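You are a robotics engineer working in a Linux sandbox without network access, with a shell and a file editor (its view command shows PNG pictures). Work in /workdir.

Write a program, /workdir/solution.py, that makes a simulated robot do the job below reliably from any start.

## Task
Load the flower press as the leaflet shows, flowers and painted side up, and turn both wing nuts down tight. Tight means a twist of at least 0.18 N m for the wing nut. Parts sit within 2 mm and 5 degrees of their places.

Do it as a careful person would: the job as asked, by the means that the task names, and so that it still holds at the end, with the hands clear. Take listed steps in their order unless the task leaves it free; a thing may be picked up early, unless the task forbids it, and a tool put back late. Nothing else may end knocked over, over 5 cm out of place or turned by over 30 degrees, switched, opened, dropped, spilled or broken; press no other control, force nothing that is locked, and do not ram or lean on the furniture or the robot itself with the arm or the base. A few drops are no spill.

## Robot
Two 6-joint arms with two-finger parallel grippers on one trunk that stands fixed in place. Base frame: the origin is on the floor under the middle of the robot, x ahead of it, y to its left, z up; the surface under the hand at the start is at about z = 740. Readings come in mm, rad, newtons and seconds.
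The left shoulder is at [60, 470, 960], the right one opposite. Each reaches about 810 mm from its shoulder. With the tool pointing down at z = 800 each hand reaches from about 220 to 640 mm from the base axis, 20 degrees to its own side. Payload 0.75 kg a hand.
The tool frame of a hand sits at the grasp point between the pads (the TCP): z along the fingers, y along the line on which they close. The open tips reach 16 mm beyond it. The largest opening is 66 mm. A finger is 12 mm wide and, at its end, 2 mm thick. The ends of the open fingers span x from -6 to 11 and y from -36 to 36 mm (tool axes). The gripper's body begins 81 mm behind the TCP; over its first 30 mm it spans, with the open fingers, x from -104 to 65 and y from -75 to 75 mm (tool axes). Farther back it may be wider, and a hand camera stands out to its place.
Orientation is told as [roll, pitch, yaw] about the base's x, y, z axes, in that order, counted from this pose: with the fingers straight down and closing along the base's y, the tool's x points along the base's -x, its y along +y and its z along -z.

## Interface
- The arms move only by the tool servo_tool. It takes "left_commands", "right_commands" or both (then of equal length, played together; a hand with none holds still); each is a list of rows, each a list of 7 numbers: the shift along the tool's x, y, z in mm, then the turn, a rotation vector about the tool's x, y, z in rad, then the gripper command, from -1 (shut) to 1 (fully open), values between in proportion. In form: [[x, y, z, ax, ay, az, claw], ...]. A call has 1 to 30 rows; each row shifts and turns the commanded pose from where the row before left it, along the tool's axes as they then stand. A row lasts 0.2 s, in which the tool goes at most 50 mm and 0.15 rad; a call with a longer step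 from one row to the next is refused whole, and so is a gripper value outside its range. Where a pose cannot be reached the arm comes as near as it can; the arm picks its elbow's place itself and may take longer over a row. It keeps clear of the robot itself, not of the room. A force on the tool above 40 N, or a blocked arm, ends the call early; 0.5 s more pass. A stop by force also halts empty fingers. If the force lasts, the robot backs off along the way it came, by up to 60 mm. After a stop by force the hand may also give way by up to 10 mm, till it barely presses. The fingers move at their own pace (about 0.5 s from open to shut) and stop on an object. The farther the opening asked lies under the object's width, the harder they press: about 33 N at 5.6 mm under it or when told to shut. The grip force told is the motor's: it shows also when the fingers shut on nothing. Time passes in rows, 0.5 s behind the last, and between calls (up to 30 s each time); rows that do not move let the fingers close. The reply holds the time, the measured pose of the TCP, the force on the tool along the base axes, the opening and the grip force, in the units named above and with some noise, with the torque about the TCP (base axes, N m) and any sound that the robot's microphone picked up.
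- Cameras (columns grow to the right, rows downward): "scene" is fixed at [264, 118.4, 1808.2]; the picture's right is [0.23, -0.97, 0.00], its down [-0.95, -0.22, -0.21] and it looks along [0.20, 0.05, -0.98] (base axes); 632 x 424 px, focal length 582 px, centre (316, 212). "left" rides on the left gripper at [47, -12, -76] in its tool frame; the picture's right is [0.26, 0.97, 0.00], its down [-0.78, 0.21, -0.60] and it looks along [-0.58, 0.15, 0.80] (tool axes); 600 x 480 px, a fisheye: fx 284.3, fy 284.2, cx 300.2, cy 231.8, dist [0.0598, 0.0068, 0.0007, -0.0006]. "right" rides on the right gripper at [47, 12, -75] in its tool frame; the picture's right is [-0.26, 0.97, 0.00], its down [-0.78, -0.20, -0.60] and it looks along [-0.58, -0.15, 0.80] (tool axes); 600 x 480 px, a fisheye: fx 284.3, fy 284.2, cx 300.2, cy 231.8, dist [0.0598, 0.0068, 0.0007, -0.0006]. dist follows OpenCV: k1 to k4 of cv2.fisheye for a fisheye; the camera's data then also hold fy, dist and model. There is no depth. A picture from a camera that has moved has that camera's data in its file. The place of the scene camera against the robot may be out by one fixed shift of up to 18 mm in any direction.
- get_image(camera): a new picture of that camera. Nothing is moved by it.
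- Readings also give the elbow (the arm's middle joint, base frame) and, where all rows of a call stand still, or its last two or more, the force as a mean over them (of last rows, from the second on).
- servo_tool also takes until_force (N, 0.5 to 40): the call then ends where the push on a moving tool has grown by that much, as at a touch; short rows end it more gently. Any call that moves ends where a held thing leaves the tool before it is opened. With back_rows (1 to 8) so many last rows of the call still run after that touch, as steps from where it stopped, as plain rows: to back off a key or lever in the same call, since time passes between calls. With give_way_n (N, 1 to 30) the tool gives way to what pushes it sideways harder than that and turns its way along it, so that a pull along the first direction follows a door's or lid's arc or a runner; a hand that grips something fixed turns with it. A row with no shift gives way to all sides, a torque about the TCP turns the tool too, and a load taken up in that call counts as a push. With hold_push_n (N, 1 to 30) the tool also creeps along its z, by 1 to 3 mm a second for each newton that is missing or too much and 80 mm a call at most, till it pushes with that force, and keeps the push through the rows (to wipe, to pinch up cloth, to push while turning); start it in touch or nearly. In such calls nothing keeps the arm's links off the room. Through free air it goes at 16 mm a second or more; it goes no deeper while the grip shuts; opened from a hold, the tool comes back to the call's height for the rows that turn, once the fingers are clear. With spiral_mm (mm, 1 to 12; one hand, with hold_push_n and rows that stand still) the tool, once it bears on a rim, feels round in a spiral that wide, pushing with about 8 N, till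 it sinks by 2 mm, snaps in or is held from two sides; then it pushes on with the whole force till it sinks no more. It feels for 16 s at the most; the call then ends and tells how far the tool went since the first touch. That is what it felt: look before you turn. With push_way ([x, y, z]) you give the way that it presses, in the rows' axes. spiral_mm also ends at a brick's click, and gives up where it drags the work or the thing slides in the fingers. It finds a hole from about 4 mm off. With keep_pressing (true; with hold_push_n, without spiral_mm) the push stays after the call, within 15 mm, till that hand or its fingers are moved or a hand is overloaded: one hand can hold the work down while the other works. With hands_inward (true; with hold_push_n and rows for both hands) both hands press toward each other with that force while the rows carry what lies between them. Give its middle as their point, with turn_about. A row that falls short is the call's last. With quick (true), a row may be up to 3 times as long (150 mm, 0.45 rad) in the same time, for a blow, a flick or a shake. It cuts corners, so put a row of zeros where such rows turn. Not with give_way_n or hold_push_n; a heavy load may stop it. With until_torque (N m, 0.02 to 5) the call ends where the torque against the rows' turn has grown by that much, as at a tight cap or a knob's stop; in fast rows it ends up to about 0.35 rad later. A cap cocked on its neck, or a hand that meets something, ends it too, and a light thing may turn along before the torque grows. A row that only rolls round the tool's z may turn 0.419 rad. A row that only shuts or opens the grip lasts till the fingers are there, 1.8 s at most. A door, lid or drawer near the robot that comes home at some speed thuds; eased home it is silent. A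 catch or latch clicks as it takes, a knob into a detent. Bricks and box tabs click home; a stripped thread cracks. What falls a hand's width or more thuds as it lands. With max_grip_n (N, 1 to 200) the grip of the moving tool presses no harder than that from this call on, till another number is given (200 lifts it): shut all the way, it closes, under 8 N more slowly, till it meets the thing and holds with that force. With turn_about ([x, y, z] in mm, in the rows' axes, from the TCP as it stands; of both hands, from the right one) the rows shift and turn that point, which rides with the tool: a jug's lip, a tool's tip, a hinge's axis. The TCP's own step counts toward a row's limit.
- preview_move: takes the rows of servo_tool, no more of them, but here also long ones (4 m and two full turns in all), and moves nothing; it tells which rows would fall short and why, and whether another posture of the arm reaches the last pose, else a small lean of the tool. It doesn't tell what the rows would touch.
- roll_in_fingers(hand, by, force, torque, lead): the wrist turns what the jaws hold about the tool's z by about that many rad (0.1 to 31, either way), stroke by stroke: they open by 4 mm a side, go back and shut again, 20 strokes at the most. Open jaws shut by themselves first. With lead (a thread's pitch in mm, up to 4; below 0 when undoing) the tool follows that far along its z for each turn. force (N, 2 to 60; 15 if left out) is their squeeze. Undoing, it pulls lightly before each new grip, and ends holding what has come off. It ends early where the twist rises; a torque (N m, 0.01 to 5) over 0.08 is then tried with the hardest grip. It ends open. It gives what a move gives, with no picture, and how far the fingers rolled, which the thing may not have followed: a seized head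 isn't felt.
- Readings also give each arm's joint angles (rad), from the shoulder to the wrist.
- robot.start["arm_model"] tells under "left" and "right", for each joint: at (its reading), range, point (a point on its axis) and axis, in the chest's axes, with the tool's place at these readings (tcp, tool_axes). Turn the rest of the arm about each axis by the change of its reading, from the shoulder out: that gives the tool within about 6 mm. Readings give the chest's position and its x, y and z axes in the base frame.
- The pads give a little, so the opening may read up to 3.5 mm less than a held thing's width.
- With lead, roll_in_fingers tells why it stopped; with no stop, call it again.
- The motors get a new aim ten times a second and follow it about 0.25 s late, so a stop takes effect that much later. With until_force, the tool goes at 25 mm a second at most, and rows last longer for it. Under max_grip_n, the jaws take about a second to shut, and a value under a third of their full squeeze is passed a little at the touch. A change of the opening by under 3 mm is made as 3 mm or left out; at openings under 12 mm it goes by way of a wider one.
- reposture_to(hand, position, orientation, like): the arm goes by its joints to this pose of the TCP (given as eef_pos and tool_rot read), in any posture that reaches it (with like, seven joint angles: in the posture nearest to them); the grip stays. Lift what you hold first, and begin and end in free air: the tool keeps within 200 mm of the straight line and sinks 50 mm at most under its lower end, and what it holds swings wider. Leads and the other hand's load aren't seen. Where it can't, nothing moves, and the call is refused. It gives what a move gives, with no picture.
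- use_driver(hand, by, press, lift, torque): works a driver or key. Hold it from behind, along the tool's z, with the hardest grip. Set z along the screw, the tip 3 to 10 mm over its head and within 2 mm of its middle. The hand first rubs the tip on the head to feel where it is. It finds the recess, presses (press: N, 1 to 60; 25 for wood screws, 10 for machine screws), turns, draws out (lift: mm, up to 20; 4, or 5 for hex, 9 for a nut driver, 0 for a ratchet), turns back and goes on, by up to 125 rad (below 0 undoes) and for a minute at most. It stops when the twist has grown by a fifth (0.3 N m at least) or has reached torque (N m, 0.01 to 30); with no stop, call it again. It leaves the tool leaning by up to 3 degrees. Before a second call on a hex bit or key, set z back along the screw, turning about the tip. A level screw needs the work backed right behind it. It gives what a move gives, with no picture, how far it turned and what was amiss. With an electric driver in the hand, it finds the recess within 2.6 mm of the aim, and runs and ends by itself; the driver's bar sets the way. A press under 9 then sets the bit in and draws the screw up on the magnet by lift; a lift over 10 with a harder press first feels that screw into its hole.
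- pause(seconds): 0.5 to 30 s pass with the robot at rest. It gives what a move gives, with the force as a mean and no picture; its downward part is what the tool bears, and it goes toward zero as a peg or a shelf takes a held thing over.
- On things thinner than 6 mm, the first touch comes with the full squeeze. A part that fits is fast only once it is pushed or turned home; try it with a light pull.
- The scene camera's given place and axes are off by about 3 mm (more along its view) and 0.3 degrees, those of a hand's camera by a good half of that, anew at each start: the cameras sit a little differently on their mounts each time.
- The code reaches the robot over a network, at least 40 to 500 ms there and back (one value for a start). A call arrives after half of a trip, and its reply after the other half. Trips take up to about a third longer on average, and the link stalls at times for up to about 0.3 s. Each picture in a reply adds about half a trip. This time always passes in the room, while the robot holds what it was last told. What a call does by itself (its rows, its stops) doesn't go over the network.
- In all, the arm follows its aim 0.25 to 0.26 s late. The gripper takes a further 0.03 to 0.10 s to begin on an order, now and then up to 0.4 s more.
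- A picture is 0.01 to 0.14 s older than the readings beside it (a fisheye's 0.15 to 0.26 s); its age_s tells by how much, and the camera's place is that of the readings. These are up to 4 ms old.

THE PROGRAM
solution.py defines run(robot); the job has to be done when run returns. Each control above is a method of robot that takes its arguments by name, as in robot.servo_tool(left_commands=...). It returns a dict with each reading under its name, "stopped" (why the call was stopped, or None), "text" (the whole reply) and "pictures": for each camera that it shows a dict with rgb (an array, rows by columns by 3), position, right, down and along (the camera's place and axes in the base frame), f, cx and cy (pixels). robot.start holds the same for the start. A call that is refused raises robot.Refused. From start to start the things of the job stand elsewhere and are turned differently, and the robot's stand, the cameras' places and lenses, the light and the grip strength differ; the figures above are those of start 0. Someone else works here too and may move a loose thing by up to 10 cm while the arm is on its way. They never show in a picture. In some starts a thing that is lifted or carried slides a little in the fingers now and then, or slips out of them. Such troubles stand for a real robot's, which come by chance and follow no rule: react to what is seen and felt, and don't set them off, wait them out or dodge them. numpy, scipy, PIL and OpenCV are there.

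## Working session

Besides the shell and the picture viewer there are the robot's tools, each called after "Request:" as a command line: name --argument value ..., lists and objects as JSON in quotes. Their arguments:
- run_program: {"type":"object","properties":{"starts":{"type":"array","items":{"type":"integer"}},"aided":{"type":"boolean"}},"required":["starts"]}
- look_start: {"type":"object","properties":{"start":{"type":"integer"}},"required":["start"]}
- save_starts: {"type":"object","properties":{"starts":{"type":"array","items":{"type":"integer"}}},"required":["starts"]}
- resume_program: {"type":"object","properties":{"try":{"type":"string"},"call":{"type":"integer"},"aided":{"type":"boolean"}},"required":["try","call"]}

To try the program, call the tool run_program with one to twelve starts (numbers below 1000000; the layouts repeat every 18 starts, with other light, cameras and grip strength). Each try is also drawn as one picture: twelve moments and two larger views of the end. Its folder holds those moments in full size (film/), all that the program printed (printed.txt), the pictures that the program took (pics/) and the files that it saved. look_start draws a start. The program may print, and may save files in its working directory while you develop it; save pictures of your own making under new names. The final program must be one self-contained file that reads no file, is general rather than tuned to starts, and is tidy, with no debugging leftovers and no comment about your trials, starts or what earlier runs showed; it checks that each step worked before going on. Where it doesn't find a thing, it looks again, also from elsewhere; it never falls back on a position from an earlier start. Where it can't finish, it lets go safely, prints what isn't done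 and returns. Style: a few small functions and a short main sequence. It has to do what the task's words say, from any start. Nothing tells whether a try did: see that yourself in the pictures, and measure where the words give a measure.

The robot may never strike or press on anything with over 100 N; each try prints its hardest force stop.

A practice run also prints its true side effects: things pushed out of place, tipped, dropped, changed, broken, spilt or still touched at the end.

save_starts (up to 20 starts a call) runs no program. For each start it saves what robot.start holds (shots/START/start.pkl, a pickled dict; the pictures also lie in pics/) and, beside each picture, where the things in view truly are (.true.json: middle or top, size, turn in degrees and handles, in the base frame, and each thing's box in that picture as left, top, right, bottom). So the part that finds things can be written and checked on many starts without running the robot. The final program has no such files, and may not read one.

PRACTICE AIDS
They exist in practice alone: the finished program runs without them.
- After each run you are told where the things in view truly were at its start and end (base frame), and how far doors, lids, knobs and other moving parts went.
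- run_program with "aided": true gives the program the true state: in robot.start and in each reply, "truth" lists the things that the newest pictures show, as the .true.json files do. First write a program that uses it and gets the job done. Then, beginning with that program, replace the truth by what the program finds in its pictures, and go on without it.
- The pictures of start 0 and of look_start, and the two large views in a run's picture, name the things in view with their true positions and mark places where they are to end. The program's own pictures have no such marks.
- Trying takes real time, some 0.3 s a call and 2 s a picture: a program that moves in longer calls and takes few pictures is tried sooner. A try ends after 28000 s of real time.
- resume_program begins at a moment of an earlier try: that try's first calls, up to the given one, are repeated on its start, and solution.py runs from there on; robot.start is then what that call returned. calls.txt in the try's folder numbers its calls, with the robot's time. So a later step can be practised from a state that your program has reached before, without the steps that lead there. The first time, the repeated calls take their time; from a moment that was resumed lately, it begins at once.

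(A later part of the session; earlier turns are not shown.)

Request:
run_program --starts '[126,127,129,131,132,133,135,136,139,140,142,143]' --aided true

```text
start 126: the program ran to its end; ended at 2438 s after 1068 calls; force stops 0; side effects: none; picture: runs/030_start126/film.png
truly, at the start (base frame, mm): press base middle [584.0, 164.0, 771.0], turned 34.0 degrees; cardboard pad middle [456.0, 318.0, 756.0], turned 6.0 degrees; daisy blotter middle [526.0, -84.0, 755.0], turned -1.0 degrees; cardboard pad middle [527.0, -169.0, 756.0], turned -2.0 degrees; violet blotter middle [437.0, 572.0, 755.0], turned 6.0 degrees; cardboard pad middle [450.0, 403.0, 756.0], turned 5.0 degrees; fern blotter middle [526.0, 1.0, 755.0], turned 0.0 degrees; cardboard pad middle [444.0, 488.0, 756.0], turned 3.0 degrees; painted board middle [408.0, -216.0, 754.0], turned 172.0 degrees; washer middle [438.0, 198.0, 755.0], turned -88.0 degrees; washer middle [343.0, 98.0, 755.0], turned -95.0 degrees; wing nut middle [428.0, 77.0, 747.0], turned 176.0 degrees; wing nut middle [306.0, -7.0, 747.0], turned 52.0 degrees; washer rest middle [437.0, 220.0, 747.0], turned -88.0 degrees; washer rest middle [341.0, 76.0, 747.0], turned -95.0 degrees; drying rest middle [527.0, -126.0, 747.0], turned -89.0 degrees
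truly, at the end (base frame, mm): press base middle [264.0, 2.0, 771.0], turned 87.0 degrees; cardboard pad middle [264.0, 3.0, 777.0], turned -92.0 degrees; daisy blotter middle [264.0, 2.0, 759.0], turned 87.0 degrees; cardboard pad middle [264.0, 2.0, 770.0], turned 87.0 degrees; violet blotter middle [264.0, 3.0, 766.0], turned -93.0 degrees; cardboard pad middle [264.0, 3.0, 763.0], turned -93.0 degrees; fern blotter middle [263.0, 3.0, 773.0], turned -92.0 degrees; cardboard pad middle [264.0, 3.0, 756.0], turned -93.0 degrees; painted board middle [264.0, 2.0, 785.0], turned -92.0 degrees; washer middle [266.0, 73.0, 792.0], turned 174.0 degrees; washer middle [261.0, -68.0, 792.0], turned 79.0 degrees; wing nut middle [261.0, -68.0, 801.0], turned -63.0 degrees; wing nut middle [267.0, 72.0, 801.0], turned -8.0 degrees; drying rest middle [447.0, 445.0, 747.0], turned -86.0 degrees; washer rest middle [437.0, 220.0, 747.0], turned -88.0 degrees
Trouble: found no way to take hold of the press.
The press is loaded and both wing nuts are tight.

start 127: the program ran to its end; ended at 2375 s after 1178 calls; force stops 0; side effects: none; picture: runs/030_start127/film.png
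truly, at the start (base frame, mm): press base middle [523.0, 31.0, 771.0], turned -143.0 degrees; cardboard pad middle [551.0, 264.0, 756.0], turned 20.0 degrees; daisy blotter middle [523.0, -222.0, 755.0], turned -8.0 degrees; cardboard pad middle [514.0, -307.0, 756.0], turned -9.0 degrees; violet blotter middle [473.0, 507.0, 755.0], turned 20.0 degrees; cardboard pad middle [525.0, 345.0, 756.0], turned 19.0 degrees; fern blotter middle [531.0, -137.0, 755.0], turned -7.0 degrees; cardboard pad middle [499.0, 426.0, 756.0], turned 17.0 degrees; painted board middle [513.0, -486.0, 754.0], turned -103.0 degrees; washer middle [390.0, 104.0, 755.0], turned -93.0 degrees; washer middle [387.0, 9.0, 755.0], turned -91.0 degrees; wing nut middle [293.0, 60.0, 747.0], turned -63.0 degrees; wing nut middle [343.0, -92.0, 747.0], turned -23.0 degrees; washer rest middle [392.0, 126.0, 747.0], turned -93.0 degrees; washer rest middle [386.0, -13.0, 747.0], turned -91.0 degrees; drying rest middle [519.0, -264.0, 747.0], turned -96.0 degrees
truly, at the end (base frame, mm): press base middle [288.0, 9.0, 771.0], turned -91.0 degrees; cardboard pad middle [288.0, 9.0, 777.0], turned -90.0 degrees; daisy blotter middle [288.0, 9.0, 759.0], turned 89.0 degrees; cardboard pad middle [288.0, 8.0, 756.0], turned 90.0 degrees; violet blotter middle [288.0, 9.0, 766.0], turned -90.0 degrees; cardboard pad middle [288.0, 9.0, 763.0], turned -90.0 degrees; fern blotter middle [288.0, 8.0, 773.0], turned 89.0 degrees; cardboard pad middle [288.0, 9.0, 770.0], turned -90.0 degrees; painted board middle [288.0, 8.0, 785.0], turned 90.0 degrees; washer middle [289.0, 78.0, 792.0], turned 173.0 degrees; washer middle [288.0, -61.0, 792.0], turned -165.0 degrees; wing nut middle [289.0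, 78.0, 801.0], turned 2.0 degrees; wing nut middle [287.0, -61.0, 801.0], turned -62.0 degrees; drying rest middle [513.0, 385.0, 747.0], turned -72.0 degrees; drying rest middle [519.0, -264.0, 747.0], turned -96.0 degrees; washer rest middle [392.0, 126.0, 747.0], turned -93.0 degrees
Trouble: the arm was stopped on its way.
Trouble: the wing nut is not on its bolt.
The press is loaded and both wing nuts are tight.

start 129: the program ran to its end; ended at 2374 s after 1113 calls; force stops 0; side effects: none; picture: runs/030_start129/film.png
truly, at the start (base frame, mm): press base middle [552.0, 28.0, 771.0], turned 5.0 degrees; cardboard pad middle [580.0, 191.0, 756.0], turned 21.0 degrees; daisy blotter middle [567.0, -189.0, 755.0], turned -8.0 degrees; cardboard pad middle [558.0, -273.0, 756.0], turned -7.0 degrees; violet blotter middle [498.0, 432.0, 755.0], turned 21.0 degrees; cardboard pad middle [552.0, 271.0, 756.0], turned 20.0 degrees; fern blotter middle [576.0, -105.0, 755.0], turned -7.0 degrees; cardboard pad middle [525.0, 352.0, 756.0], turned 18.0 degrees; painted board middle [603.0, -342.0, 760.0], turned -176.0 degrees; washer middle [340.0, -30.0, 755.0], turned -73.0 degrees; washer middle [400.0, -24.0, 755.0], turned -90.0 degrees; wing nut middle [393.0, 263.0, 747.0], turned -164.0 degrees; wing nut middle [321.0, 210.0, 747.0], turned 139.0 degrees; washer rest middle [333.0, -9.0, 747.0], turned -73.0 degrees; washer rest middle [400.0, -46.0, 747.0], turned -90.0 degrees; drying rest middle [563.0, -231.0, 747.0], turned -96.0 degrees
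truly, at the end (base frame, mm): press base middle [255.0, 0.0, 771.0], turned -94.0 degrees; cardboard pad middle [255.0, -1.0, 777.0], turned -94.0 degrees; daisy blotter middle [254.0, -1.0, 759.0], turned 86.0 degrees; cardboard pad middle [254.0, -1.0, 763.0], turned 86.0 degrees; violet blotter middle [254.0, 0.0, 766.0], turned -94.0 degrees; cardboard pad middle [254.0, 0.0, 770.0], turned -94.0 degrees; fern blotter middle [255.0, -1.0, 773.0], turned 86.0 degrees; cardboard pad middle [255.0, 1.0, 756.0], turned -94.0 degrees; painted board middle [255.0, 0.0, 785.0], turned -93.0 degrees; washer middle [250.0, -69.0, 792.0], turned -148.0 degrees; washer middle [259.0, 69.0, 791.0], turned -143.0 degrees; wing nut middle [260.0, 70.0, 801.0], turned 144.0 degrees; wing nut middle [250.0, -70.0, 801.0], turned -42.0 degrees; drying rest middle [539.0, 311.0, 747.0], turned -71.0 degrees; drying rest middle [564.0, -231.0, 747.0], turned -96.0 degrees
Trouble: the wing nut is not where it was put.
Trouble: found no way to take hold of the press.
The press is loaded and both wing nuts are tight.

start 131: the program ran to its end; ended at 2023 s after 1043 calls; force stops 0; side effects: none; picture: runs/030_start131/film.png
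truly, at the start (base frame, mm): press base middle [493.0, 27.0, 771.0], turned 103.0 degrees; cardboard pad middle [532.0, 182.0, 756.0], turned -8.0 degrees; daisy blotter middle [498.0, -259.0, 755.0], turned -3.0 degrees; cardboard pad middle [497.0, -344.0, 756.0], turned -4.0 degrees; violet blotter middle [577.0, 432.0, 755.0], turned -8.0 degrees; cardboard pad middle [547.0, 265.0, 756.0], turned -9.0 degrees; fern blotter middle [499.0, -174.0, 755.0], turned -2.0 degrees; cardboard pad middle [562.0, 349.0, 756.0], turned -11.0 degrees; painted board middle [426.0, -465.0, 758.0], turned 51.0 degrees; washer middle [371.0, 49.0, 755.0], turned -115.0 degrees; washer middle [389.0, -65.0, 755.0], turned -75.0 degrees; wing nut middle [294.0, 264.0, 747.0], turned 12.0 degrees; wing nut middle [537.0, -99.0, 747.0], turned 92.0 degrees; washer rest middle [381.0, 69.0, 747.0], turned -115.0 degrees; drying rest middle [497.0, -301.0, 747.0], turned -91.0 degrees; washer rest middle [395.0, -86.0, 747.0], turned -75.0 degrees
truly, at the end (base frame, mm): press base middle [279.0, 4.0, 771.0], turned 83.0 degrees; cardboard pad middle [280.0, 4.0, 777.0], turned -97.0 degrees; daisy blotter middle [280.0, 3.0, 759.0], turned 83.0 degrees; cardboard pad middle [280.0, 4.0, 756.0], turned 83.0 degrees; violet blotter middle [279.0, 5.0, 766.0], turned -97.0 degrees; cardboard pad middle [280.0, 4.0, 763.0], turned -97.0 degrees; fern blotter middle [279.0, 3.0, 773.0], turned 83.0 degrees; cardboard pad middle [280.0, 5.0, 770.0], turned -97.0 degrees; painted board middle [279.0, 3.0, 785.0], turned 84.0 degrees; washer middle [289.0, 73.0, 792.0], turned 164.0 degrees; wing nut middle [271.0, -66.0, 801.0], turned -69.0 degrees; wing nut middle [288.0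, 73.0, 801.0], turned -173.0 degrees; drying rest middle [497.0, -301.0, 747.0], turned -91.0 degrees; drying rest middle [555.0, 306.0, 747.0], turned -100.0 degrees
The press is loaded and both wing nuts are tight.

start 132: the program ran to its end; ended at 1963 s after 845 calls; force stops 0; side effects: none; picture: runs/030_start132/film.png
truly, at the start (base frame, mm): press base middle [615.0, 98.0, 771.0], turned -138.0 degrees; cardboard pad middle [506.0, 333.0, 756.0], turned -14.0 degrees; daisy blotter middle [561.0, -158.0, 755.0], turned -7.0 degrees; cardboard pad middle [554.0, -243.0, 756.0], turned -8.0 degrees; violet blotter middle [577.0, 578.0, 755.0], turned -14.0 degrees; cardboard pad middle [530.0, 415.0, 756.0], turned -15.0 degrees; fern blotter middle [568.0, -74.0, 755.0], turned -6.0 degrees; cardboard pad middle [553.0, 497.0, 756.0], turned -17.0 degrees; painted board middle [530.0, -357.0, 758.0], turned -123.0 degrees; washer middle [481.0, 147.0, 755.0], turned -94.0 degrees; washer middle [457.0, 49.0, 755.0], turned -85.0 degrees; wing nut middle [408.0, 95.0, 747.0], turned 90.0 degrees; wing nut middle [386.0, 4.0, 747.0], turned 156.0 degrees; washer rest middle [483.0, 169.0, 747.0], turned -94.0 degrees; drying rest middle [557.0, -200.0, 747.0], turned -95.0 degrees; washer rest middle [459.0, 27.0, 747.0], turned -85.0 degrees
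truly, at the end (base frame, mm): press base middle [275.0, -2.0, 771.0], turned -93.0 degrees; cardboard pad middle [275.0, -1.0, 776.0], turned -93.0 degrees; daisy blotter middle [276.0, -1.0, 759.0], turned 87.0 degrees; cardboard pad middle [275.0, -2.0, 756.0], turned 87.0 degrees; violet blotter middle [276.0, -1.0, 766.0], turned -93.0 degrees; cardboard pad middle [275.0, -1.0, 769.0], turned -93.0 degrees; fern blotter middle [275.0, -3.0, 773.0], turned 87.0 degrees; cardboard pad middle [276.0, -1.0, 763.0], turned -93.0 degrees; painted board middle [275.0, -2.0, 784.0], turned -93.0 degrees; washer middle [279.0, 68.0, 791.0], turned 177.0 degrees; wing nut middle [271.0, -72.0, 807.0], turned -166.0 degrees; wing nut middle [366.0, 166.0, 749.0], turned -89.0 degrees; drying rest middle [541.0, 455.0, 747.0], turned -106.0 degrees; washer rest middle [483.0, 169.0, 747.0], turned -94.0 degrees; drying rest middle [558.0, -200.0, 747.0], turned -95.0 degrees
Trouble: the nut is not where it was.
Trouble: the nut is not where it was.
Trouble: the nut is not where it was.
Trouble: the nut is not where it was.
Trouble: the nut is not where it was.
Trouble: the nut is not where it was.
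Not done: start a wing nut; tighten a wing nut; tighten a wing nut.

start 133: the program ran to its end; ended at 4814 s after 2162 calls; force stops 0; side effects: none; picture: runs/030_start133/film.png
truly, at the start (base frame, mm): press base middle [364.0, 105.0, 771.0], turned 100.0 degrees; cardboard pad middle [504.0, 311.0, 756.0], turned -14.0 degrees; daisy blotter middle [560.0, -131.0, 755.0], turned 3.0 degrees; cardboard pad middle [567.0, -216.0, 756.0], turned 2.0 degrees; violet blotter middle [573.0, 556.0, 755.0], turned -14.0 degrees; cardboard pad middle [527.0, 393.0, 756.0], turned -15.0 degrees; fern blotter middle [553.0, -46.0, 755.0], turned 4.0 degrees; cardboard pad middle [550.0, 474.0, 756.0], turned -17.0 degrees; painted board middle [639.0, -344.0, 758.0], turned 157.0 degrees; washer middle [586.0, 172.0, 755.0], turned -73.0 degrees; washer middle [465.0, 165.0, 755.0], turned -70.0 degrees; wing nut middle [640.0, 124.0, 747.0], turned -178.0 degrees; wing nut middle [325.0, -41.0, 747.0], turned -149.0 degrees; washer rest middle [473.0, 144.0, 747.0], turned -70.0 degrees; drying rest middle [563.0, -173.0, 747.0], turned -85.0 degrees; washer rest middle [580.0, 193.0, 747.0], turned -73.0 degrees
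truly, at the end (base frame, mm): press base middle [276.0, -22.0, 771.0], turned 94.0 degrees; cardboard pad middle [276.0, -21.0, 776.0], turned -86.0 degrees; daisy blotter middle [276.0, -21.0, 759.0], turned 93.0 degrees; cardboard pad middle [276.0, -22.0, 756.0], turned 93.0 degrees; violet blotter middle [277.0, -21.0, 766.0], turned -87.0 degrees; cardboard pad middle [276.0, -22.0, 769.0], turned -87.0 degrees; fern blotter middle [277.0, -22.0, 773.0], turned 93.0 degrees; cardboard pad middle [275.0, -21.0, 763.0], turned -87.0 degrees; painted board middle [276.0, -23.0, 784.0], turned -87.0 degrees; washer middle [272.0, 48.0, 791.0], turned -178.0 degrees; washer middle [274.0, -102.0, 791.0], turned 10.0 degrees; wing nut middle [269.0, -84.0, 799.0], turned -170.0 degrees; wing nut middle [199.0, -80.0, 749.0], turned 55.0 degrees; drying rest middle [539.0, 433.0, 747.0], turned -106.0 degrees; washer rest middle [472.0, 145.0, 747.0], turned -70.0 degrees; drying rest middle [564.0, -173.0, 747.0], turned -85.0 degrees
Trouble: the nut did not come up.
Trouble: the washer did not go onto the press.
Trouble: the nut did not go onto the press.
Trouble: the nut is not in the fingers.
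Trouble: the wing nut is not on its bolt.
Trouble: the wing nut is not on its bolt.
Trouble: found no way to take a wing nut.
Trouble: found no way to take a wing nut.
Not done: start a wing nut; start a wing nut; tighten a wing nut; tighten a wing nut.

start 135: the program ran to its end; ended at 2682 s after 1016 calls; force stops 0; side effects: none; picture: runs/030_start135/film.png
truly, at the start (base frame, mm): press base middle [466.0, 6.0, 771.0], turned -88.0 degrees; cardboard pad middle [589.0, 221.0, 756.0], turned 22.0 degrees; daisy blotter middle [572.0, -242.0, 755.0], turned 10.0 degrees; cardboard pad middle [590.0, -325.0, 756.0], turned 9.0 degrees; violet blotter middle [500.0, 460.0, 755.0], turned 22.0 degrees; cardboard pad middle [560.0, 301.0, 756.0], turned 21.0 degrees; fern blotter middle [554.0, -159.0, 755.0], turned 11.0 degrees; cardboard pad middle [530.0, 380.0, 756.0], turned 19.0 degrees; painted board middle [356.0, -419.0, 746.0], turned 12.0 degrees; washer middle [349.0, 40.0, 755.0], turned -62.0 degrees; washer middle [361.0, -30.0, 755.0], turned -88.0 degrees; wing nut middle [587.0, -53.0, 747.0], turned -81.0 degrees; wing nut middle [390.0, 131.0, 747.0], turned -7.0 degrees; washer rest middle [339.0, 60.0, 747.0], turned -62.0 degrees; washer rest middle [361.0, -52.0, 747.0], turned -88.0 degrees; drying rest middle [581.0, -283.0, 747.0], turned -78.0 degrees
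truly, at the end (base frame, mm): press base middle [273.0, -70.0, 771.0], turned -92.0 degrees; cardboard pad middle [262.0, -74.0, 796.0], turned -92.0 degrees; daisy blotter middle [272.0, -70.0, 759.0], turned 88.0 degrees; cardboard pad middle [272.0, -70.0, 756.0], turned 88.0 degrees; violet blotter middle [273.0, -69.0, 766.0], turned -93.0 degrees; cardboard pad middle [272.0, -69.0, 763.0], turned -92.0 degrees; fern blotter middle [272.0, -70.0, 773.0], turned 88.0 degrees; cardboard pad middle [273.0, -69.0, 770.0], turned -92.0 degrees; painted board middle [356.0, -419.0, 746.0], turned 12.0 degrees; washer middle [349.0, 40.0, 755.0], turned -62.0 degrees; washer middle [361.0, -30.0, 755.0], turned -88.0 degrees; wing nut middle [587.0, -53.0, 747.0], turned -81.0 degrees; wing nut middle [384.0, 186.0, 749.0], turned -46.0 degrees; drying rest middle [545.0, 340.0, 747.0], turned -70.0 degrees; drying rest middle [581.0, -283.0, 747.0], turned -78.0 degrees
Trouble: the pad is not in the fingers.
Trouble: found no way to take the pad.
Trouble: found no way to take the pad.
solution.py:183: RuntimeWarning: divide by zero encountered in scalar divide
  sine, slant = min(3 / norm(away), 1), norm(away) / (eye[2] - BOLT_LENGTH)
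solution.py:184: RuntimeWarning: invalid value encountered in divide
  away /= norm(away)
Trouble: found no way to take the pad.
Trouble: found no way to take the pad.
Trouble: found no way to take the pad.
Not done: lay on the pad; lay on the board; put on a washer; put on a washer; start a wing nut; start a wing nut; tighten a wing nut; tighten a wing nut.

start 136: the program ran to its end; ended at 2815 s after 1303 calls; force stops 0; side effects: none; picture: runs/030_start136/film.png
truly, at the start (base frame, mm): press base middle [537.0, 130.0, 771.0], turned 100.0 degrees; cardboard pad middle [516.0, 317.0, 756.0], turned 12.0 degrees; daisy blotter middle [563.0, -131.0, 755.0], turned -18.0 degrees; cardboard pad middle [539.0, -213.0, 756.0], turned -19.0 degrees; violet blotter middle [471.0, 568.0, 755.0], turned 12.0 degrees; cardboard pad middle [501.0, 401.0, 756.0], turned 11.0 degrees; fern blotter middle [586.0, -50.0, 755.0], turned -17.0 degrees; cardboard pad middle [486.0, 485.0, 756.0], turned 9.0 degrees; painted board middle [443.0, -323.0, 758.0], turned 58.0 degrees; washer middle [357.0, 167.0, 755.0], turned -73.0 degrees; washer middle [445.0, 139.0, 755.0], turned -84.0 degrees; wing nut middle [257.0, 28.0, 747.0], turned 7.0 degrees; wing nut middle [255.0, 225.0, 747.0], turned -113.0 degrees; washer rest middle [350.0, 188.0, 747.0], turned -73.0 degrees; washer rest middle [447.0, 117.0, 747.0], turned -84.0 degrees; drying rest middle [493.0, 442.0, 747.0], turned -80.0 degrees
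truly, at the end (base frame, mm): press base middle [271.0, 1.0, 771.0], turned 88.0 degrees; cardboard pad middle [271.0, 1.0, 777.0], turned -91.0 degrees; daisy blotter middle [270.0, 0.0, 759.0], turned 88.0 degrees; cardboard pad middle [271.0, 1.0, 756.0], turned 88.0 degrees; violet blotter middle [270.0, 2.0, 766.0], turned -91.0 degrees; cardboard pad middle [271.0, 0.0, 770.0], turned -92.0 degrees; fern blotter middle [271.0, 1.0, 773.0], turned -92.0 degrees; cardboard pad middle [271.0, 2.0, 763.0], turned -92.0 degrees; painted board middle [271.0, 0.0, 785.0], turned 89.0 degrees; washer middle [269.0, -68.0, 792.0], turned -104.0 degrees; washer middle [273.0, 71.0, 792.0], turned 176.0 degrees; wing nut middle [269.0, -69.0, 801.0], turned 120.0 degrees; wing nut middle [273.0, 71.0, 801.0], turned 164.0 degrees; drying rest middle [494.0, 442.0, 747.0], turned -80.0 degrees; washer rest middle [350.0, 188.0, 747.0], turned -73.0 degrees; washer rest middle [447.0, 117.0, 747.0], turned -84.0 degrees
Trouble: the nut did not come up.
Trouble: the fingers missed the fern.
Trouble: the nut is not where it was.
The press is loaded and both wing nuts are tight.

start 139: the program ran to its end; ended at 2171 s after 977 calls; force stops 0; side effects: none; picture: runs/030_start139/film.png
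truly, at the start (base frame, mm): press base middle [646.0, 124.0, 771.0], turned -100.0 degrees; cardboard pad middle [586.0, 295.0, 756.0], turned -6.0 degrees; daisy blotter middle [572.0, -146.0, 755.0], turned 9.0 degrees; cardboard pad middle [588.0, -230.0, 756.0], turned 8.0 degrees; violet blotter middle [621.0, 548.0, 755.0], turned -6.0 degrees; cardboard pad middle [598.0, 379.0, 756.0], turned -7.0 degrees; fern blotter middle [556.0, -63.0, 755.0], turned 10.0 degrees; cardboard pad middle [609.0, 464.0, 756.0], turned -9.0 degrees; painted board middle [624.0, -436.0, 746.0], turned -157.0 degrees; washer middle [534.0, 101.0, 755.0], turned -108.0 degrees; washer middle [395.0, 105.0, 755.0], turned -63.0 degrees; wing nut middle [414.0, 278.0, 747.0], turned 93.0 degrees; wing nut middle [312.0, 94.0, 747.0], turned 77.0 degrees; washer rest middle [405.0, 85.0, 747.0], turned -63.0 degrees; drying rest middle [580.0, -188.0, 747.0], turned -79.0 degrees; washer rest middle [540.0, 122.0, 747.0], turned -108.0 degrees
truly, at the end (base frame, mm): press base middle [281.0, 0.0, 771.0], turned -97.0 degrees; cardboard pad middle [281.0, 1.0, 777.0], turned -97.0 degrees; daisy blotter middle [282.0, 1.0, 759.0], turned 83.0 degrees; cardboard pad middle [281.0, -1.0, 756.0], turned 83.0 degrees; violet blotter middle [281.0, 0.0, 766.0], turned -97.0 degrees; cardboard pad middle [281.0, 0.0, 763.0], turned -97.0 degrees; fern blotter middle [281.0, -1.0, 773.0], turned 82.0 degrees; cardboard pad middle [281.0, 0.0, 770.0], turned -97.0 degrees; painted board middle [281.0, -1.0, 785.0], turned -96.0 degrees; washer middle [290.0, 69.0, 792.0], turned 171.0 degrees; wing nut middle [290.0, 70.0, 801.0], turned 164.0 degrees; wing nut middle [273.0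, -69.0, 801.0], turned -51.0 degrees; drying rest middle [603.0, 421.0, 747.0], turned -98.0 degrees; drying rest middle [580.0, -188.0, 747.0], turned -79.0 degrees
The press is loaded and both wing nuts are tight.

start 140: the program ran to its end; ended at 3701 s after 1687 calls; force stops 1, the hardest at 40 N; side effects: none; picture: runs/030_start140/film.png
truly, at the start (base frame, mm): press base middle [546.0, 192.0, 771.0], turned -85.0 degrees; cardboard pad middle [445.0, 397.0, 756.0], turned -1.0 degrees; daisy blotter middle [478.0, -57.0, 755.0], turned -2.0 degrees; cardboard pad middle [478.0, -142.0, 756.0], turned -3.0 degrees; violet blotter middle [457.0, 652.0, 755.0], turned -1.0 degrees; cardboard pad middle [449.0, 482.0, 756.0], turned -2.0 degrees; fern blotter middle [479.0, 28.0, 755.0], turned -1.0 degrees; cardboard pad middle [453.0, 567.0, 756.0], turned -4.0 degrees; painted board middle [590.0, -321.0, 753.0], turned 134.0 degrees; washer middle [463.0, 251.0, 755.0], turned -102.0 degrees; washer middle [453.0, 149.0, 755.0], turned -106.0 degrees; wing nut middle [647.0, 128.0, 747.0], turned -64.0 degrees; wing nut middle [684.0, 246.0, 747.0], turned -164.0 degrees; washer rest middle [467.0, 272.0, 747.0], turned -102.0 degrees; drying rest middle [478.0, -99.0, 747.0], turned -90.0 degrees; washer rest middle [447.0, 128.0, 747.0], turned -106.0 degrees
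truly, at the end (base frame, mm): press base middle [276.0, -1.0, 771.0], turned -92.0 degrees; cardboard pad middle [275.0, -1.0, 777.0], turned -92.0 degrees; daisy blotter middle [276.0, -2.0, 759.0], turned 87.0 degrees; cardboard pad middle [275.0, -2.0, 770.0], turned 88.0 degrees; violet blotter middle [275.0, -1.0, 766.0], turned -92.0 degrees; cardboard pad middle [275.0, -1.0, 763.0], turned -92.0 degrees; fern blotter middle [275.0, -1.0, 773.0], turned -92.0 degrees; cardboard pad middle [275.0, -2.0, 756.0], turned -93.0 degrees; painted board middle [276.0, -2.0, 785.0], turned -92.0 degrees; washer middle [273.0, -71.0, 792.0], turned 175.0 degrees; washer middle [278.0, 69.0, 792.0], turned -119.0 degrees; wing nut middle [273.0, -71.0, 801.0], turned -132.0 degrees; wing nut middle [279.0, 69.0, 801.0], turned 175.0 degrees; drying rest middle [452.0, 525.0, 747.0], turned -92.0 degrees; washer rest middle [467.0, 272.0, 747.0], turned -102.0 degrees; washer rest middle [447.0, 128.0, 747.0], turned -106.0 degrees
Trouble: the nut did not come up.
Trouble: the washer does not lie around its bolt.
Trouble: found no way to take a washer.
Trouble: the washer is not in the fingers.
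Trouble: the fingers missed the nut.
Trouble: the fingers missed the nut.
The press is loaded and both wing nuts are tight.

start 142: the program ran to its end; ended at 3229 s after 1569 calls; force stops 0; side effects: none; picture: runs/030_start142/film.png
truly, at the start (base frame, mm): press base middle [555.0, 1.0, 771.0], turned 72.0 degrees; cardboard pad middle [500.0, 218.0, 756.0], turned 24.0 degrees; daisy blotter middle [506.0, -257.0, 755.0], turned 2.0 degrees; cardboard pad middle [512.0, -342.0, 756.0], turned 1.0 degrees; violet blotter middle [406.0, 455.0, 755.0], turned 24.0 degrees; cardboard pad middle [469.0, 297.0, 756.0], turned 23.0 degrees; fern blotter middle [501.0, -172.0, 755.0], turned 3.0 degrees; cardboard pad middle [437.0, 376.0, 756.0], turned 21.0 degrees; painted board middle [432.0, -418.0, 756.0], turned 135.0 degrees; washer middle [361.0, 84.0, 755.0], turned -85.0 degrees; washer middle [418.0, -34.0, 755.0], turned -80.0 degrees; wing nut middle [334.0, -80.0, 747.0], turned 164.0 degrees; wing nut middle [276.0, -79.0, 747.0], turned 80.0 degrees; drying rest middle [509.0, -299.0, 747.0], turned -86.0 degrees; washer rest middle [359.0, 106.0, 747.0], turned -85.0 degrees; washer rest middle [422.0, -56.0, 747.0], turned -80.0 degrees
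truly, at the end (base frame, mm): press base middle [264.0, 6.0, 771.0], turned 82.0 degrees; cardboard pad middle [264.0, 6.0, 777.0], turned -98.0 degrees; daisy blotter middle [263.0, 5.0, 759.0], turned 82.0 degrees; cardboard pad middle [263.0, 5.0, 763.0], turned 82.0 degrees; violet blotter middle [263.0, 5.0, 766.0], turned -98.0 degrees; cardboard pad middle [265.0, 6.0, 756.0], turned -98.0 degrees; cardboard pad middle [264.0, 6.0, 770.0], turned -98.0 degrees; painted board middle [264.0, 6.0, 785.0], turned -98.0 degrees; washer middle [274.0, 75.0, 791.0], turned -70.0 degrees; wing nut middle [254.0, -64.0, 801.0], turned -70.0 degrees; wing nut middle [274.0, 75.0, 801.0], turned 54.0 degrees; drying rest middle [451.0, 340.0, 747.0], turned -69.0 degrees; drying rest middle [509.0, -299.0, 747.0], turned -86.0 degrees; washer rest middle [359.0, 106.0, 747.0], turned -85.0 degrees
Trouble: the nut is not where it was.
Trouble: the arm was stopped on its way.
Trouble: the base is not in the fingers.
Trouble: the arm was stopped on its way.
Trouble: the arm was stopped on its way.
Trouble: the nut is not in the fingers.
The press is loaded and both wing nuts are tight.

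start 143: the program ran to its end; ended at 3361 s after 1426 calls; force stops 5, the hardest at 43 N; side effects: none; picture: runs/030_start143/film.png
truly, at the start (base frame, mm): press base middle [528.0, 77.0, 771.0], turned -84.0 degrees; cardboard pad middle [503.0, 252.0, 756.0], turned 12.0 degrees; daisy blotter middle [398.0, -185.0, 755.0], turned 7.0 degrees; cardboard pad middle [411.0, -269.0, 756.0], turned 6.0 degrees; violet blotter middle [457.0, 502.0, 755.0], turned 12.0 degrees; cardboard pad middle [487.0, 335.0, 756.0], turned 11.0 degrees; fern blotter middle [385.0, -101.0, 755.0], turned 8.0 degrees; cardboard pad middle [472.0, 419.0, 756.0], turned 9.0 degrees; painted board middle [677.0, -395.0, 746.0], turned 139.0 degrees; washer middle [399.0, 80.0, 755.0], turned -98.0 degrees; washer middle [450.0, 24.0, 755.0], turned -93.0 degrees; wing nut middle [617.0, 120.0, 747.0], turned 77.0 degrees; wing nut middle [323.0, -15.0, 747.0], turned -50.0 degrees; washer rest middle [402.0, 102.0, 747.0], turned -98.0 degrees; washer rest middle [449.0, 2.0, 747.0], turned -93.0 degrees; drying rest middle [404.0, -227.0, 747.0], turned -81.0 degrees
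truly, at the end (base frame, mm): press base middle [293.0, 74.0, 771.0], turned -84.0 degrees; daisy blotter middle [292.0, 74.0, 759.0], turned 96.0 degrees; violet blotter middle [292.0, 75.0, 766.0], turned -84.0 degrees; fern blotter middle [292.0, 74.0, 773.0], turned 96.0 degrees; cardboard pad middle [292.0, 75.0, 770.0], turned -84.0 degrees; painted board middle [293.0, 74.0, 785.0], turned -85.0 degrees; washer middle [299.0, 5.0, 792.0], turned -178.0 degrees; washer middle [286.0, 144.0, 792.0], turned -172.0 degrees; wing nut middle [286.0, 144.0, 807.0], turned -111.0 degrees; wing nut middle [300.0, 5.0, 801.0], turned -41.0 degrees; drying rest middle [480.0, 377.0, 747.0], turned -80.0 degrees; drying rest middle [404.0, -229.0, 747.0], turned -81.0 degrees
Trouble: the press is not where it was.
Trouble: the arm was stopped on its way.
Trouble: the wing nut is not on its bolt.
Trouble: the wing nut is not on its bolt.
Trouble: the wing nut is not on its bolt.
Trouble: the wing nut is not on its bolt.
Not done: tighten a wing nut; tighten a wing nut.
```

```bash
cd /workdir; cp -r src src_030; for s in 126 127 129 131 136 139 140 142 143; do echo "== $s"; grep -B3 "TROUBLE" runs/030_start$s/notes.txt | grep -v "^truth\|^--" | sed 's/np.float64//g' | cut -c1-190; done
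```

```text
== 126
TIGHT after 13
STEP tighten 70 t 1868.7 call 842
press [ -1.44   4.07   0.33  -0.48  -0.82 -32.12] 0.76
TROUBLE found no way to take hold of the press
== 127
at grasp [ 0.53 -0.98  0.36 -0.2  -1.97 -2.55]
in hand base [  2.28  -0.88  -0.22   2.31 -88.12 -16.88] 0.78 4.6 [-57.26 -17.26  51.68]
stopped right stopped in row 6 (right hand): the held thing left the tool; the commanded pose is now the measured one []
TROUBLE the arm was stopped on its way
   roll t 1750.5 lag [23.  0.] q5 0.44 Tz 0.01 w 20.2 0.0 stopped in row 2 (right hand): the held thing left the tool; the comma 
nut [ 5.   3.5 -0. ] 2.81 0.21
TROUBLE the wing nut is not on its bolt
== 129
in hand nut [-0.13  0.1   0.05 -3.5   2.7   4.07] 0.61 32.8 [10.76  0.1  19.29]
set down [ 0.12  0.21  0.71 -0.76 -2.82  4.37]
small [400.   178.31 750.  ] [0.42] None
TROUBLE the wing nut is not where it was put
TIGHT after 13
STEP tighten 70 t 1812.2 call 881
press [ -3.95   2.75   0.26  -0.27  -0.6  -40.54] 0.74
TROUBLE found no way to take hold of the press
== 131
== 136
refit nut [ -0.03  -0.17   0.13  -5.25  17.08 338.32] 0.7
at grasp [-0.94 -1.43  0.13  7.   -3.68 -3.36]
stopped left stopped in row 3 (left hand): the held thing left the tool; the commanded pose is now the measured one []
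TROUBLE the nut did not come up
refit fern [-0.26 -0.2  -0.08  1.44 -1.56  0.37] 0.94
at grasp [ 0.65  0.22 -0.71 -0.03  1.09 -2.71]
width 0.0
TROUBLE the fingers missed the fern
plan ('right', 'nut', array([ 386., -119.,  740.]), 0, (0.4), array([266.,  66., 802.]))
plan ('right', 'nut', array([ 386., -119.,  740.]), 0, (0.4), array([266.,  66., 802.]))
refit nut [  3.51  -2.16   0.    -0.    -0.   340.  ] 0.0
TROUBLE the nut is not where it was
== 139
== 140
refit nut [   0.07    0.52   -0.35   19.58   20.36 -334.42] 0.64
at grasp [-1.25 -0.3  -0.32  3.09 -1.5   0.55]
stopped left stopped in row 4 (left hand): the held thing left the tool; the commanded pose is now the measured one []
TROUBLE the nut did not come up
seated [-5.89  4.25 -0.01] 0.21 0.17
press [-0.09 -0.05 -0.28  1.01  1.65 -0.42] 0.72
seated [-5.91  1.62  0.07] 0.19 0.21
TROUBLE the washer does not lie around its bolt
seated [ 0.35 -0.41 -0.26] 0.83 1.0
STEP add_washer 70 t 1968.5 call 920
plan None
TROUBLE found no way to take a washer
at grasp [ 0.16 -0.82  1.27  2.31 -2.1  -0.23]
stopped right stopped in row 1 (right hand): the force on the tool passed its limit at 40 N (the readings are from after the stop); the commanded pose is now the measured one []
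in hand washer [ 1.77  2.1  -0.02  0.4   6.39 -0.08] 0.3 0.0 [ 5.12  2.95 15.06]
TROUBLE the washer is not in the fingers
refit nut [  0.21  -0.37   0.1   -2.32 -14.72  -5.15] 0.73
at grasp [-0.56  0.1   1.86  0.32  3.71  2.21]
width 15.6
TROUBLE the fingers missed the nut
refit nut [   0.29   -0.02   -0.47    1.71   14.77 -345.2 ] 0.63
at grasp [-0.65 -0.48 -0.2   1.7  -3.47 -0.  ]
width 1.1
TROUBLE the fingers missed the nut
== 142
plan ('right', 'nut', array([266., -73., 747.]), 0, (2.4), array([ 280., -180.,  740.]))
refit nut [-0.25  0.09 -3.27 27.09 10.6  -1.29] 0.65
refit nut [  0.03   4.65  -2.92 -44.52  -0.97   9.52] 0.12
TROUBLE the nut is not where it was
at grasp [-0.35 -1.28 -0.98  2.74 -0.55 -0.56]
in hand nut [-0.84 -1.36 -0.1   1.22 -4.87  1.47] 0.6 31.6 [-5.95 -0.05 21.09]
stopped right stopped in row 8 (right hand): the held thing left the tool; the commanded pose is now the measured one []
TROUBLE the arm was stopped on its way
at grasp [ 2.55 -0.53  2.72  0.75  4.54 -0.24]
in hand base [  0.37  -2.34  -0.83 -58.88  87.16 -26.72] 0.74 4.6 [-45.98  37.11  54.12]
in hand base [  1.56   0.8    0.38  -8.13  38.13 -97.78] 0.38 4.9 [-38.88  42.74  55.92]
TROUBLE the base is not in the fingers
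at grasp [-0.19 -0.2   0.5  -0.97  1.34 -2.06]
in hand base [-0.31 -0.13 -1.05 17.97  5.98 -5.46] 0.76 4.6 [-23.3   60.04  48.75]
stopped right stopped in row 6 (right hand): the held thing left the tool; the commanded pose is now the measured one []
TROUBLE the arm was stopped on its way
at grasp [ 0.63  0.02 -0.57 -1.23 -2.34 -0.33]
in hand nut [ 0.06 -0.08 -0.1  -3.23 -6.43 -0.01] 0.67 32.8 [-0.6  -0.08 23.45]
stopped right stopped in row 10 (right hand): the held thing left the tool; the commanded pose is now the measured one []
TROUBLE the arm was stopped on its way
refit nut [  0.09   0.38   0.     5.39  -7.62 332.4 ] 0.7
at grasp [-1.47 -0.78  0.59  6.28 -7.83  1.89]
in hand nut [  2.39  -1.04   0.12   0.97 -43.34  -4.47] 0.46 2.3 [17.71 -0.26 14.83]
TROUBLE the nut is not in the fingers
== 143
nut [ 4.9  4.1 -0.3] 0.91 0.41
press [12.12 -3.48  0.03 -0.72 -0.23 58.28] 0.39
TROUBLE the press is not where it was
at grasp [-0.39 -1.01  0.08  2.14 -2.5  -3.37]
in hand nut [  0.36  -1.46  -0.03   4.72 161.22  -0.31] 0.76 32.6 [ 4.17 -0.45 22.78]
stopped left stopped in row 6 (left hand): the force on the tool passed its limit at 43 N (the readings are from after the stop); the commanded pose is now the measured one []
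TROUBLE the arm was stopped on its way
   roll t 2643.4 lag [26.  0.] q5 0.6 Tz -0.02 w 19.5 0.1 stopped in row 16 (right hand): the force on the tool passed its limit ['stops so far: 2, the hardest at 43 N']
nut [3.6 4.4 5. ] 2.71 0.23
TROUBLE the wing nut is not on its bolt
   roll t 2848.1 lag [27.  0.] q5 0.36 Tz -0.03 w 19.2 0.5 stopped in row 14 (right hand): the force on the tool passed its limit ['stops so far: 3, the hardest at 43 N']
nut [ 5.  -2.7  4.2] 2.81 0.27
TROUBLE the wing nut is not on its bolt
nut [5.5 5.1 2.8] 0.61 0.26
TROUBLE the wing nut is not on its bolt
   roll t 3321.7 lag [12.  9.] q5 0.46 Tz 0.28 w 18.4 0.1  ['stops so far: 5, the hardest at 43 N']
nut [ 4.6 -3.4  2. ] 2.3 0.29
TROUBLE the wing nut is not on its bolt
```

```bash
cd /workdir && grep -c . runs/030_start*/notes.txt; grep -h "TIGHT" runs/030_start*/notes.txt | sort | uniq -c; grep -il "crack" runs/030_start*/notes.txt; for s in 126 127 129 131 136 139 140 142 143; do echo -n "$s: "; grep "roll t\|TIGHT" runs/030_start$s/notes.txt | awk '/TIGHT/{printf "(max %s n=%d) | ", m, n; m=0;n=0; next}{for(i=1;i<NF;i++) if($i=="Tz"){n++; if($(i+1)>m) m=$(i+1)}}'; echo; done
```

```text
runs/030_start126/notes.txt:413
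runs/030_start127/notes.txt:456
runs/030_start129/notes.txt:418
runs/030_start131/notes.txt:441
runs/030_start132/notes.txt:271
runs/030_start133/notes.txt:520
runs/030_start135/notes.txt:187
runs/030_start136/notes.txt:476
runs/030_start139/notes.txt:397
runs/030_start140/notes.txt:480
runs/030_start142/notes.txt:503
runs/030_start143/notes.txt:447
      7 TIGHT after 13
      9 TIGHT after 14
126: (max 0.88 n=96) | (max 0.89 n=13) | 
127: (max 0.85 n=130) | (max 0.77 n=9) | 
129: (max 0.86 n=93) | (max 0.99 n=12) | 
131: (max 0.83 n=20) | (max 0.86 n=124) | 
136: (max 0.88 n=108) | (max 0.97 n=15) | 
139: (max 0.86 n=95) | (max 0.94 n=13) | 
140: (max 0.76 n=8) | (max 0.8 n=12) | 
142: (max 0.88 n=115) | (max 0.77 n=11) | 
143: 
```

```bash
cd /workdir && cp solution.py /tmp/sol030.py && printf 'def run(robot):\n    print(robot.start["time"])\n' > solution.py; sed 's/np.float64//g' runs/030_start143/notes.txt | grep -v "^truth" | awk '/STEP start_nut/{f=1} f' | grep -v "^refit\|^in hand\|^plan\|roll t" | cut -c1-180 | head -120
```

```text
STEP start_nut -70 t 1089.8 call 486
at grasp [-0.74  0.14  1.81 -2.63  2.06  4.19]
set down [-0.38  0.06 -0.21 -2.86 -0.08  0.66]
small [310.  330.5 750. ] [0.66, 0.5, 0.3] ('nut', array([308.79, 339.62, 746.59]), (0.01))
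at grasp [-0.37 -0.37  0.25  0.07  1.58  5.32]
set down [ 0.86  0.39  0.67  3.17 -1.07  3.78]
small [308.81 328.81 750.  ] [0.65] ('nut', array([311.48, 330.32, 740.05]), (1.0))
at grasp [-0.63 -0.51  0.19 -0.55 -5.8   4.39]
press [ 1.84 -0.2  -0.13  1.2  -0.27  2.07] 0.64
seated [-0.33 -0.87 -0.31] 0.83 1.0
bolts [-0.14 -0.74 -0.31  0.01  0.03 -0.  ]
lined up 4 [ 0.32 -0.26] [5.85]
SUNK nut [1.33] 0.015 [-6.6, 13.5, -1.1]
   started t 1296.1 lag [19.  3.] q5 2.5 Tz 0.12 w 32.6 22.8  
FOOT [-70.06  -0.18  44.31] [([272.0, 38.0, 771.0], -87.0), ([276.0, -32.0, 807.0], 59.0)]
press [-0.72  0.14 -0.04 -0.27 -0.23 -2.71] 0.77
nut [0.9 0.3 3. ] 2.61 0.86
press [ 0.27  0.49 -0.07 -0.29  0.26 -0.76] 0.73
STEP start_nut 70 t 1309.9 call 578
at grasp [-0.06  0.99  0.22  2.06 -1.65  0.63]
press [-0.08 -0.31 -0.11  0.49  0.13 -2.66] 0.83
seated [ 0.87 -0.71 -0.22] 0.83 1.0
bolts [ 0.89 -0.59 -0.22  0.01  0.04  0.  ]
lined up 0 [0.09 0.  ] [4.13]
SUNK nut [1.86] 0.015 [-1.5, 1.0, 0.1]
   started t 1363.6 lag [22.  2.] q5 2.5 Tz 0.06 w 32.6 22.1  
FOOT [69.96 -0.04 44.2 ] [([272.0, 38.0, 771.0], -88.0), ([269.0, 108.0, 807.0], -115.0), ([275.0, -32.0, 807.0], 59.0)]
press [-0.59  0.54 -0.08  0.24 -0.62  1.92] 0.7
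nut [ 0.6 -0.1  3.1] 2.72 0.83
press [-0.19  0.57 -0.31 -0.05 -1.03 -1.49] 0.62
STEP tighten -70 t 1376.6 call 606
press [-0.11 -0.2  -0.22  0.34 -0.68  0.91] 0.68
press [ 0.01 -0.35 -0.02 -0.86 -1.22 -4.97] 0.56
nut [0.3 0.7 5.9] 2.61 0.82
nut [-0.2 -0.2  6. ] 1.35 0.6
nut [-1.  -0.1  5.5] 1.35 0.58
nut [-0.6 -0.   5. ] 1.35 0.65
nut [-0.3 -0.2  4.7] 1.33 0.64
nut [-0.5  0.2  3.8] 1.38 0.59
nut [-0.  -0.1  3.3] 1.36 0.54
nut [ 0.  -0.3  3. ] 1.37 0.6
nut [-0.2  0.1  2.8] 1.39 0.62
nut [ 0.  -0.   1.6] 1.39 0.58
nut [-0.1  0.   1.4] 1.37 0.58
nut [-0.2 -0.1  1.4] 1.38 0.63
nut [-0.4  0.2  0.1] 1.38 0.5
stopped right stopped in row 4 (right hand): the held thing left the tool; the commanded pose is now the measured one []
nut [-0.1 -0.6  0.2] 1.39 0.56
stopped right stopped in row 13 (right hand): the torque grew by the amount asked; the commanded pose is now the measured one []
nut [-0.   5.2  0.3] 0.88 0.42
stopped right stopped in row 16 (right hand): the held thing left the tool; the commanded pose is now the measured one []
nut [ 5.   3.5 -0. ] 0.64 0.35
nut [-1.4  5.1 -0. ] 2.2 0.35
stopped right stopped in row 3 (right hand): the held thing left the tool; the commanded pose is now the measured one []
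stopped right stopped in row 17 (right hand): the torque grew by the amount asked; the commanded pose is now the measured one []
stopped right stopped in row 2 (right hand): the held thing left the tool; the commanded pose is now the measured one []
stopped right stopped in row 13 (right hand): the torque grew by the amount asked; the commanded pose is now the measured one []
stopped right stopped in row 5 (right hand): the held thing left the tool; the commanded pose is now the measured one []
nut [-4.8 -0.2  0.3] 0.73 0.39
stopped right stopped in row 9 (right hand): the torque grew by the amount asked; the commanded pose is now the measured one []
nut [ 4.8  4.4 -0.1] 0.7 0.32
stopped right stopped in row 1 (right hand): the held thing left the tool; the commanded pose is now the measured one []
nut [ 4.9  4.1 -0.3] 0.91 0.41
press [12.12 -3.48  0.03 -0.72 -0.23 58.28] 0.39
TROUBLE the press is not where it was
press [ 0.37 -0.36  0.33 -0.23 -2.88 -9.22] 0.72
nut [ 0.8 -0.1  0.2] -2.29 0.64
press [-4.43  0.59 -0.1   0.31 -1.63  8.7 ] 0.61
nut [ 5.9 -1.1  5.8] 2.77 0.77
groups {} [('base', 0.7, 272.0, 71.0, 754.0)]
STEP tighten -70 t 2311.3 call 983
at grasp [-0.63 -0.21 -0.09 -0.55  0.36 -3.92]
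press [ 0.09 -0.34  0.09  0.95  0.44  4.36] 0.72
press [-0.23 -0.53  0.2   1.03  0.82 -2.05] 0.68
press [ 0.81 -0.81 -0.07 -0.06 -0.41  1.76] 0.69
press [-0.24 -0.11 -0.06 -0.44 -1.9  -7.3 ] 0.67
nut [0.1 0.  0.2] -2.38 0.64
at grasp [-0.39 -1.01  0.08  2.14 -2.5  -3.37]
stopped left stopped in row 6 (left hand): the force on the tool passed its limit at 43 N (the readings are from after the stop); the commanded pose is now the measured one []
TROUBLE the arm was stopped on its way
set down [-0.37 -0.46 -1.05 -4.88  1.24 -0.86]
press [ 0.6  -0.63  0.12  0.41 -1.49 -1.81] 0.63
nut [-0.5 -0.2  0. ] -2.38 0.69
press [-1.01 -0.34 -0.19 -0.4  -0.45 -1.53] 0.69
nut [ 0.9 -1.6  3.1] 2.67 0.66
groups {} [('base', 0.71, 278.0, 47.0, 754.0)]
STEP tighten -70 t 2559.8 call 1084
press [ 0.2   0.28  0.12 -0.59 -1.11  0.73] 0.81
press [-0.08 -0.1  -0.1  -0.39 -1.45  7.64] 0.6
nut [ 1.9 -2.   6.2] 0.79 0.51
nut [-0.5  5.6  4.9] 0.74 0.63
stopped right stopped in row 16 (right hand): the force on the tool passed its limit at 40 N (the readings are from after the stop); the commanded pose is now the measured one []
nut [3.6 4.4 5. ] 2.71 0.23
TROUBLE the wing nut is not on its bolt
press [ -0.23   1.16  -0.08  -0.2   -1.22 -32.05] 0.69
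nut [ 0.9  0.  -0.1] -2.34 0.79
press [-0.26  0.09  0.03  0.31 -0.72  0.18] 0.68
nut [ 0.5 -0.8  3.3] 2.72 0.8
groups {} [('base', 0.66, 287.0, 58.0, 754.0)]
STEP tighten -70 t 2780.6 call 1177
press [ 0.36 -0.09  0.03  0.38  0.42  0.64] 0.77
press [ 0.4   0.26  0.01  0.5  -0.56  8.51] 0.69
nut [ 0.7 -1.1  4.4] 0.81 0.66
nut [5.4 4.4 4.5] 0.87 0.32
stopped right stopped in row 14 (right hand): the force on the tool passed its limit at 40 N (the readings are from after the stop); the commanded pose is now the measured one []
nut [ 5.  -2.7  4.2] 2.81 0.27
TROUBLE the wing nut is not on its bolt
press [ 1.78 -0.33 -0.12 -0.62  2.52  0.83] 0.71
nut [-0.9 -0.2  0. ] -2.28 0.74
press [-1.49 -0.21 -0.07 -0.22  0.58  0.38] 0.6
nut [ 0.8 -0.   5.9] 2.77 0.78
groups {} [('base', 0.72, 296.0, 74.0, 754.0)]
STEP tighten -70 t 2986.5 call 1263
at grasp [-0.47 -0.04 -0.19 -1.29 -1.13 -1.53]
press [-0.28 -0.32 -0.08 -0.77  0.23  0.6 ] 0.83
press [ 0.32  0.43 -0.11 -0.83  0.44  2.35] 0.78
press [ 0.99  0.32 -0.03  0.32  0.41  7.66] 0.69
nut [ 0.8 -1.5  3.9] 0.79 0.61
stopped right stopped in row 15 (right hand): the force on the tool passed its limit at 40 N (the readings are from after the stop); the commanded pose is now the measured one []
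nut [3.2 3.6 3.2] 0.62 0.36
```

Request:
resume_program --try "030_start131" --call 1 --aided true

```text
start 131: the program ran to its end; ended at 3 s after 0 calls; force stops 0; side effects: none; picture: runs/031_start131/film.png
truly, at the start (base frame, mm): press base middle [493.0, 27.0, 771.0], turned 103.0 degrees; cardboard pad middle [532.0, 182.0, 756.0], turned -8.0 degrees; daisy blotter middle [498.0, -259.0, 755.0], turned -3.0 degrees; cardboard pad middle [497.0, -344.0, 756.0], turned -4.0 degrees; violet blotter middle [577.0, 432.0, 755.0], turned -8.0 degrees; cardboard pad middle [547.0, 265.0, 756.0], turned -9.0 degrees; fern blotter middle [499.0, -174.0, 755.0], turned -2.0 degrees; cardboard pad middle [562.0, 349.0, 756.0], turned -11.0 degrees; painted board middle [426.0, -465.0, 758.0], turned 51.0 degrees; washer middle [371.0, 49.0, 755.0], turned -115.0 degrees; washer middle [389.0, -65.0, 755.0], turned -75.0 degrees; wing nut middle [294.0, 264.0, 747.0], turned 12.0 degrees; wing nut middle [537.0, -99.0, 747.0], turned 92.0 degrees; washer rest middle [381.0, 69.0, 747.0], turned -115.0 degrees; drying rest middle [497.0, -301.0, 747.0], turned -91.0 degrees; washer rest middle [395.0, -86.0, 747.0], turned -75.0 degrees
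truly, at the end (base frame, mm): press base middle [493.0, 27.0, 771.0], turned 103.0 degrees; cardboard pad middle [532.0, 182.0, 756.0], turned -8.0 degrees; daisy blotter middle [498.0, -259.0, 755.0], turned -3.0 degrees; cardboard pad middle [497.0, -344.0, 756.0], turned -4.0 degrees; violet blotter middle [577.0, 432.0, 755.0], turned -8.0 degrees; cardboard pad middle [547.0, 265.0, 756.0], turned -9.0 degrees; fern blotter middle [499.0, -174.0, 755.0], turned -2.0 degrees; cardboard pad middle [562.0, 349.0, 756.0], turned -11.0 degrees; painted board middle [426.0, -465.0, 758.0], turned 51.0 degrees; washer middle [371.0, 49.0, 755.0], turned -115.0 degrees; washer middle [389.0, -65.0, 755.0], turned -75.0 degrees; wing nut middle [294.0, 264.0, 747.0], turned 12.0 degrees; wing nut middle [537.0, -99.0, 747.0], turned 92.0 degrees; washer rest middle [381.0, 69.0, 747.0], turned -115.0 degrees; drying rest middle [497.0, -301.0, 747.0], turned -91.0 degrees; washer rest middle [395.0, -86.0, 747.0], turned -75.0 degrees
3.0
```

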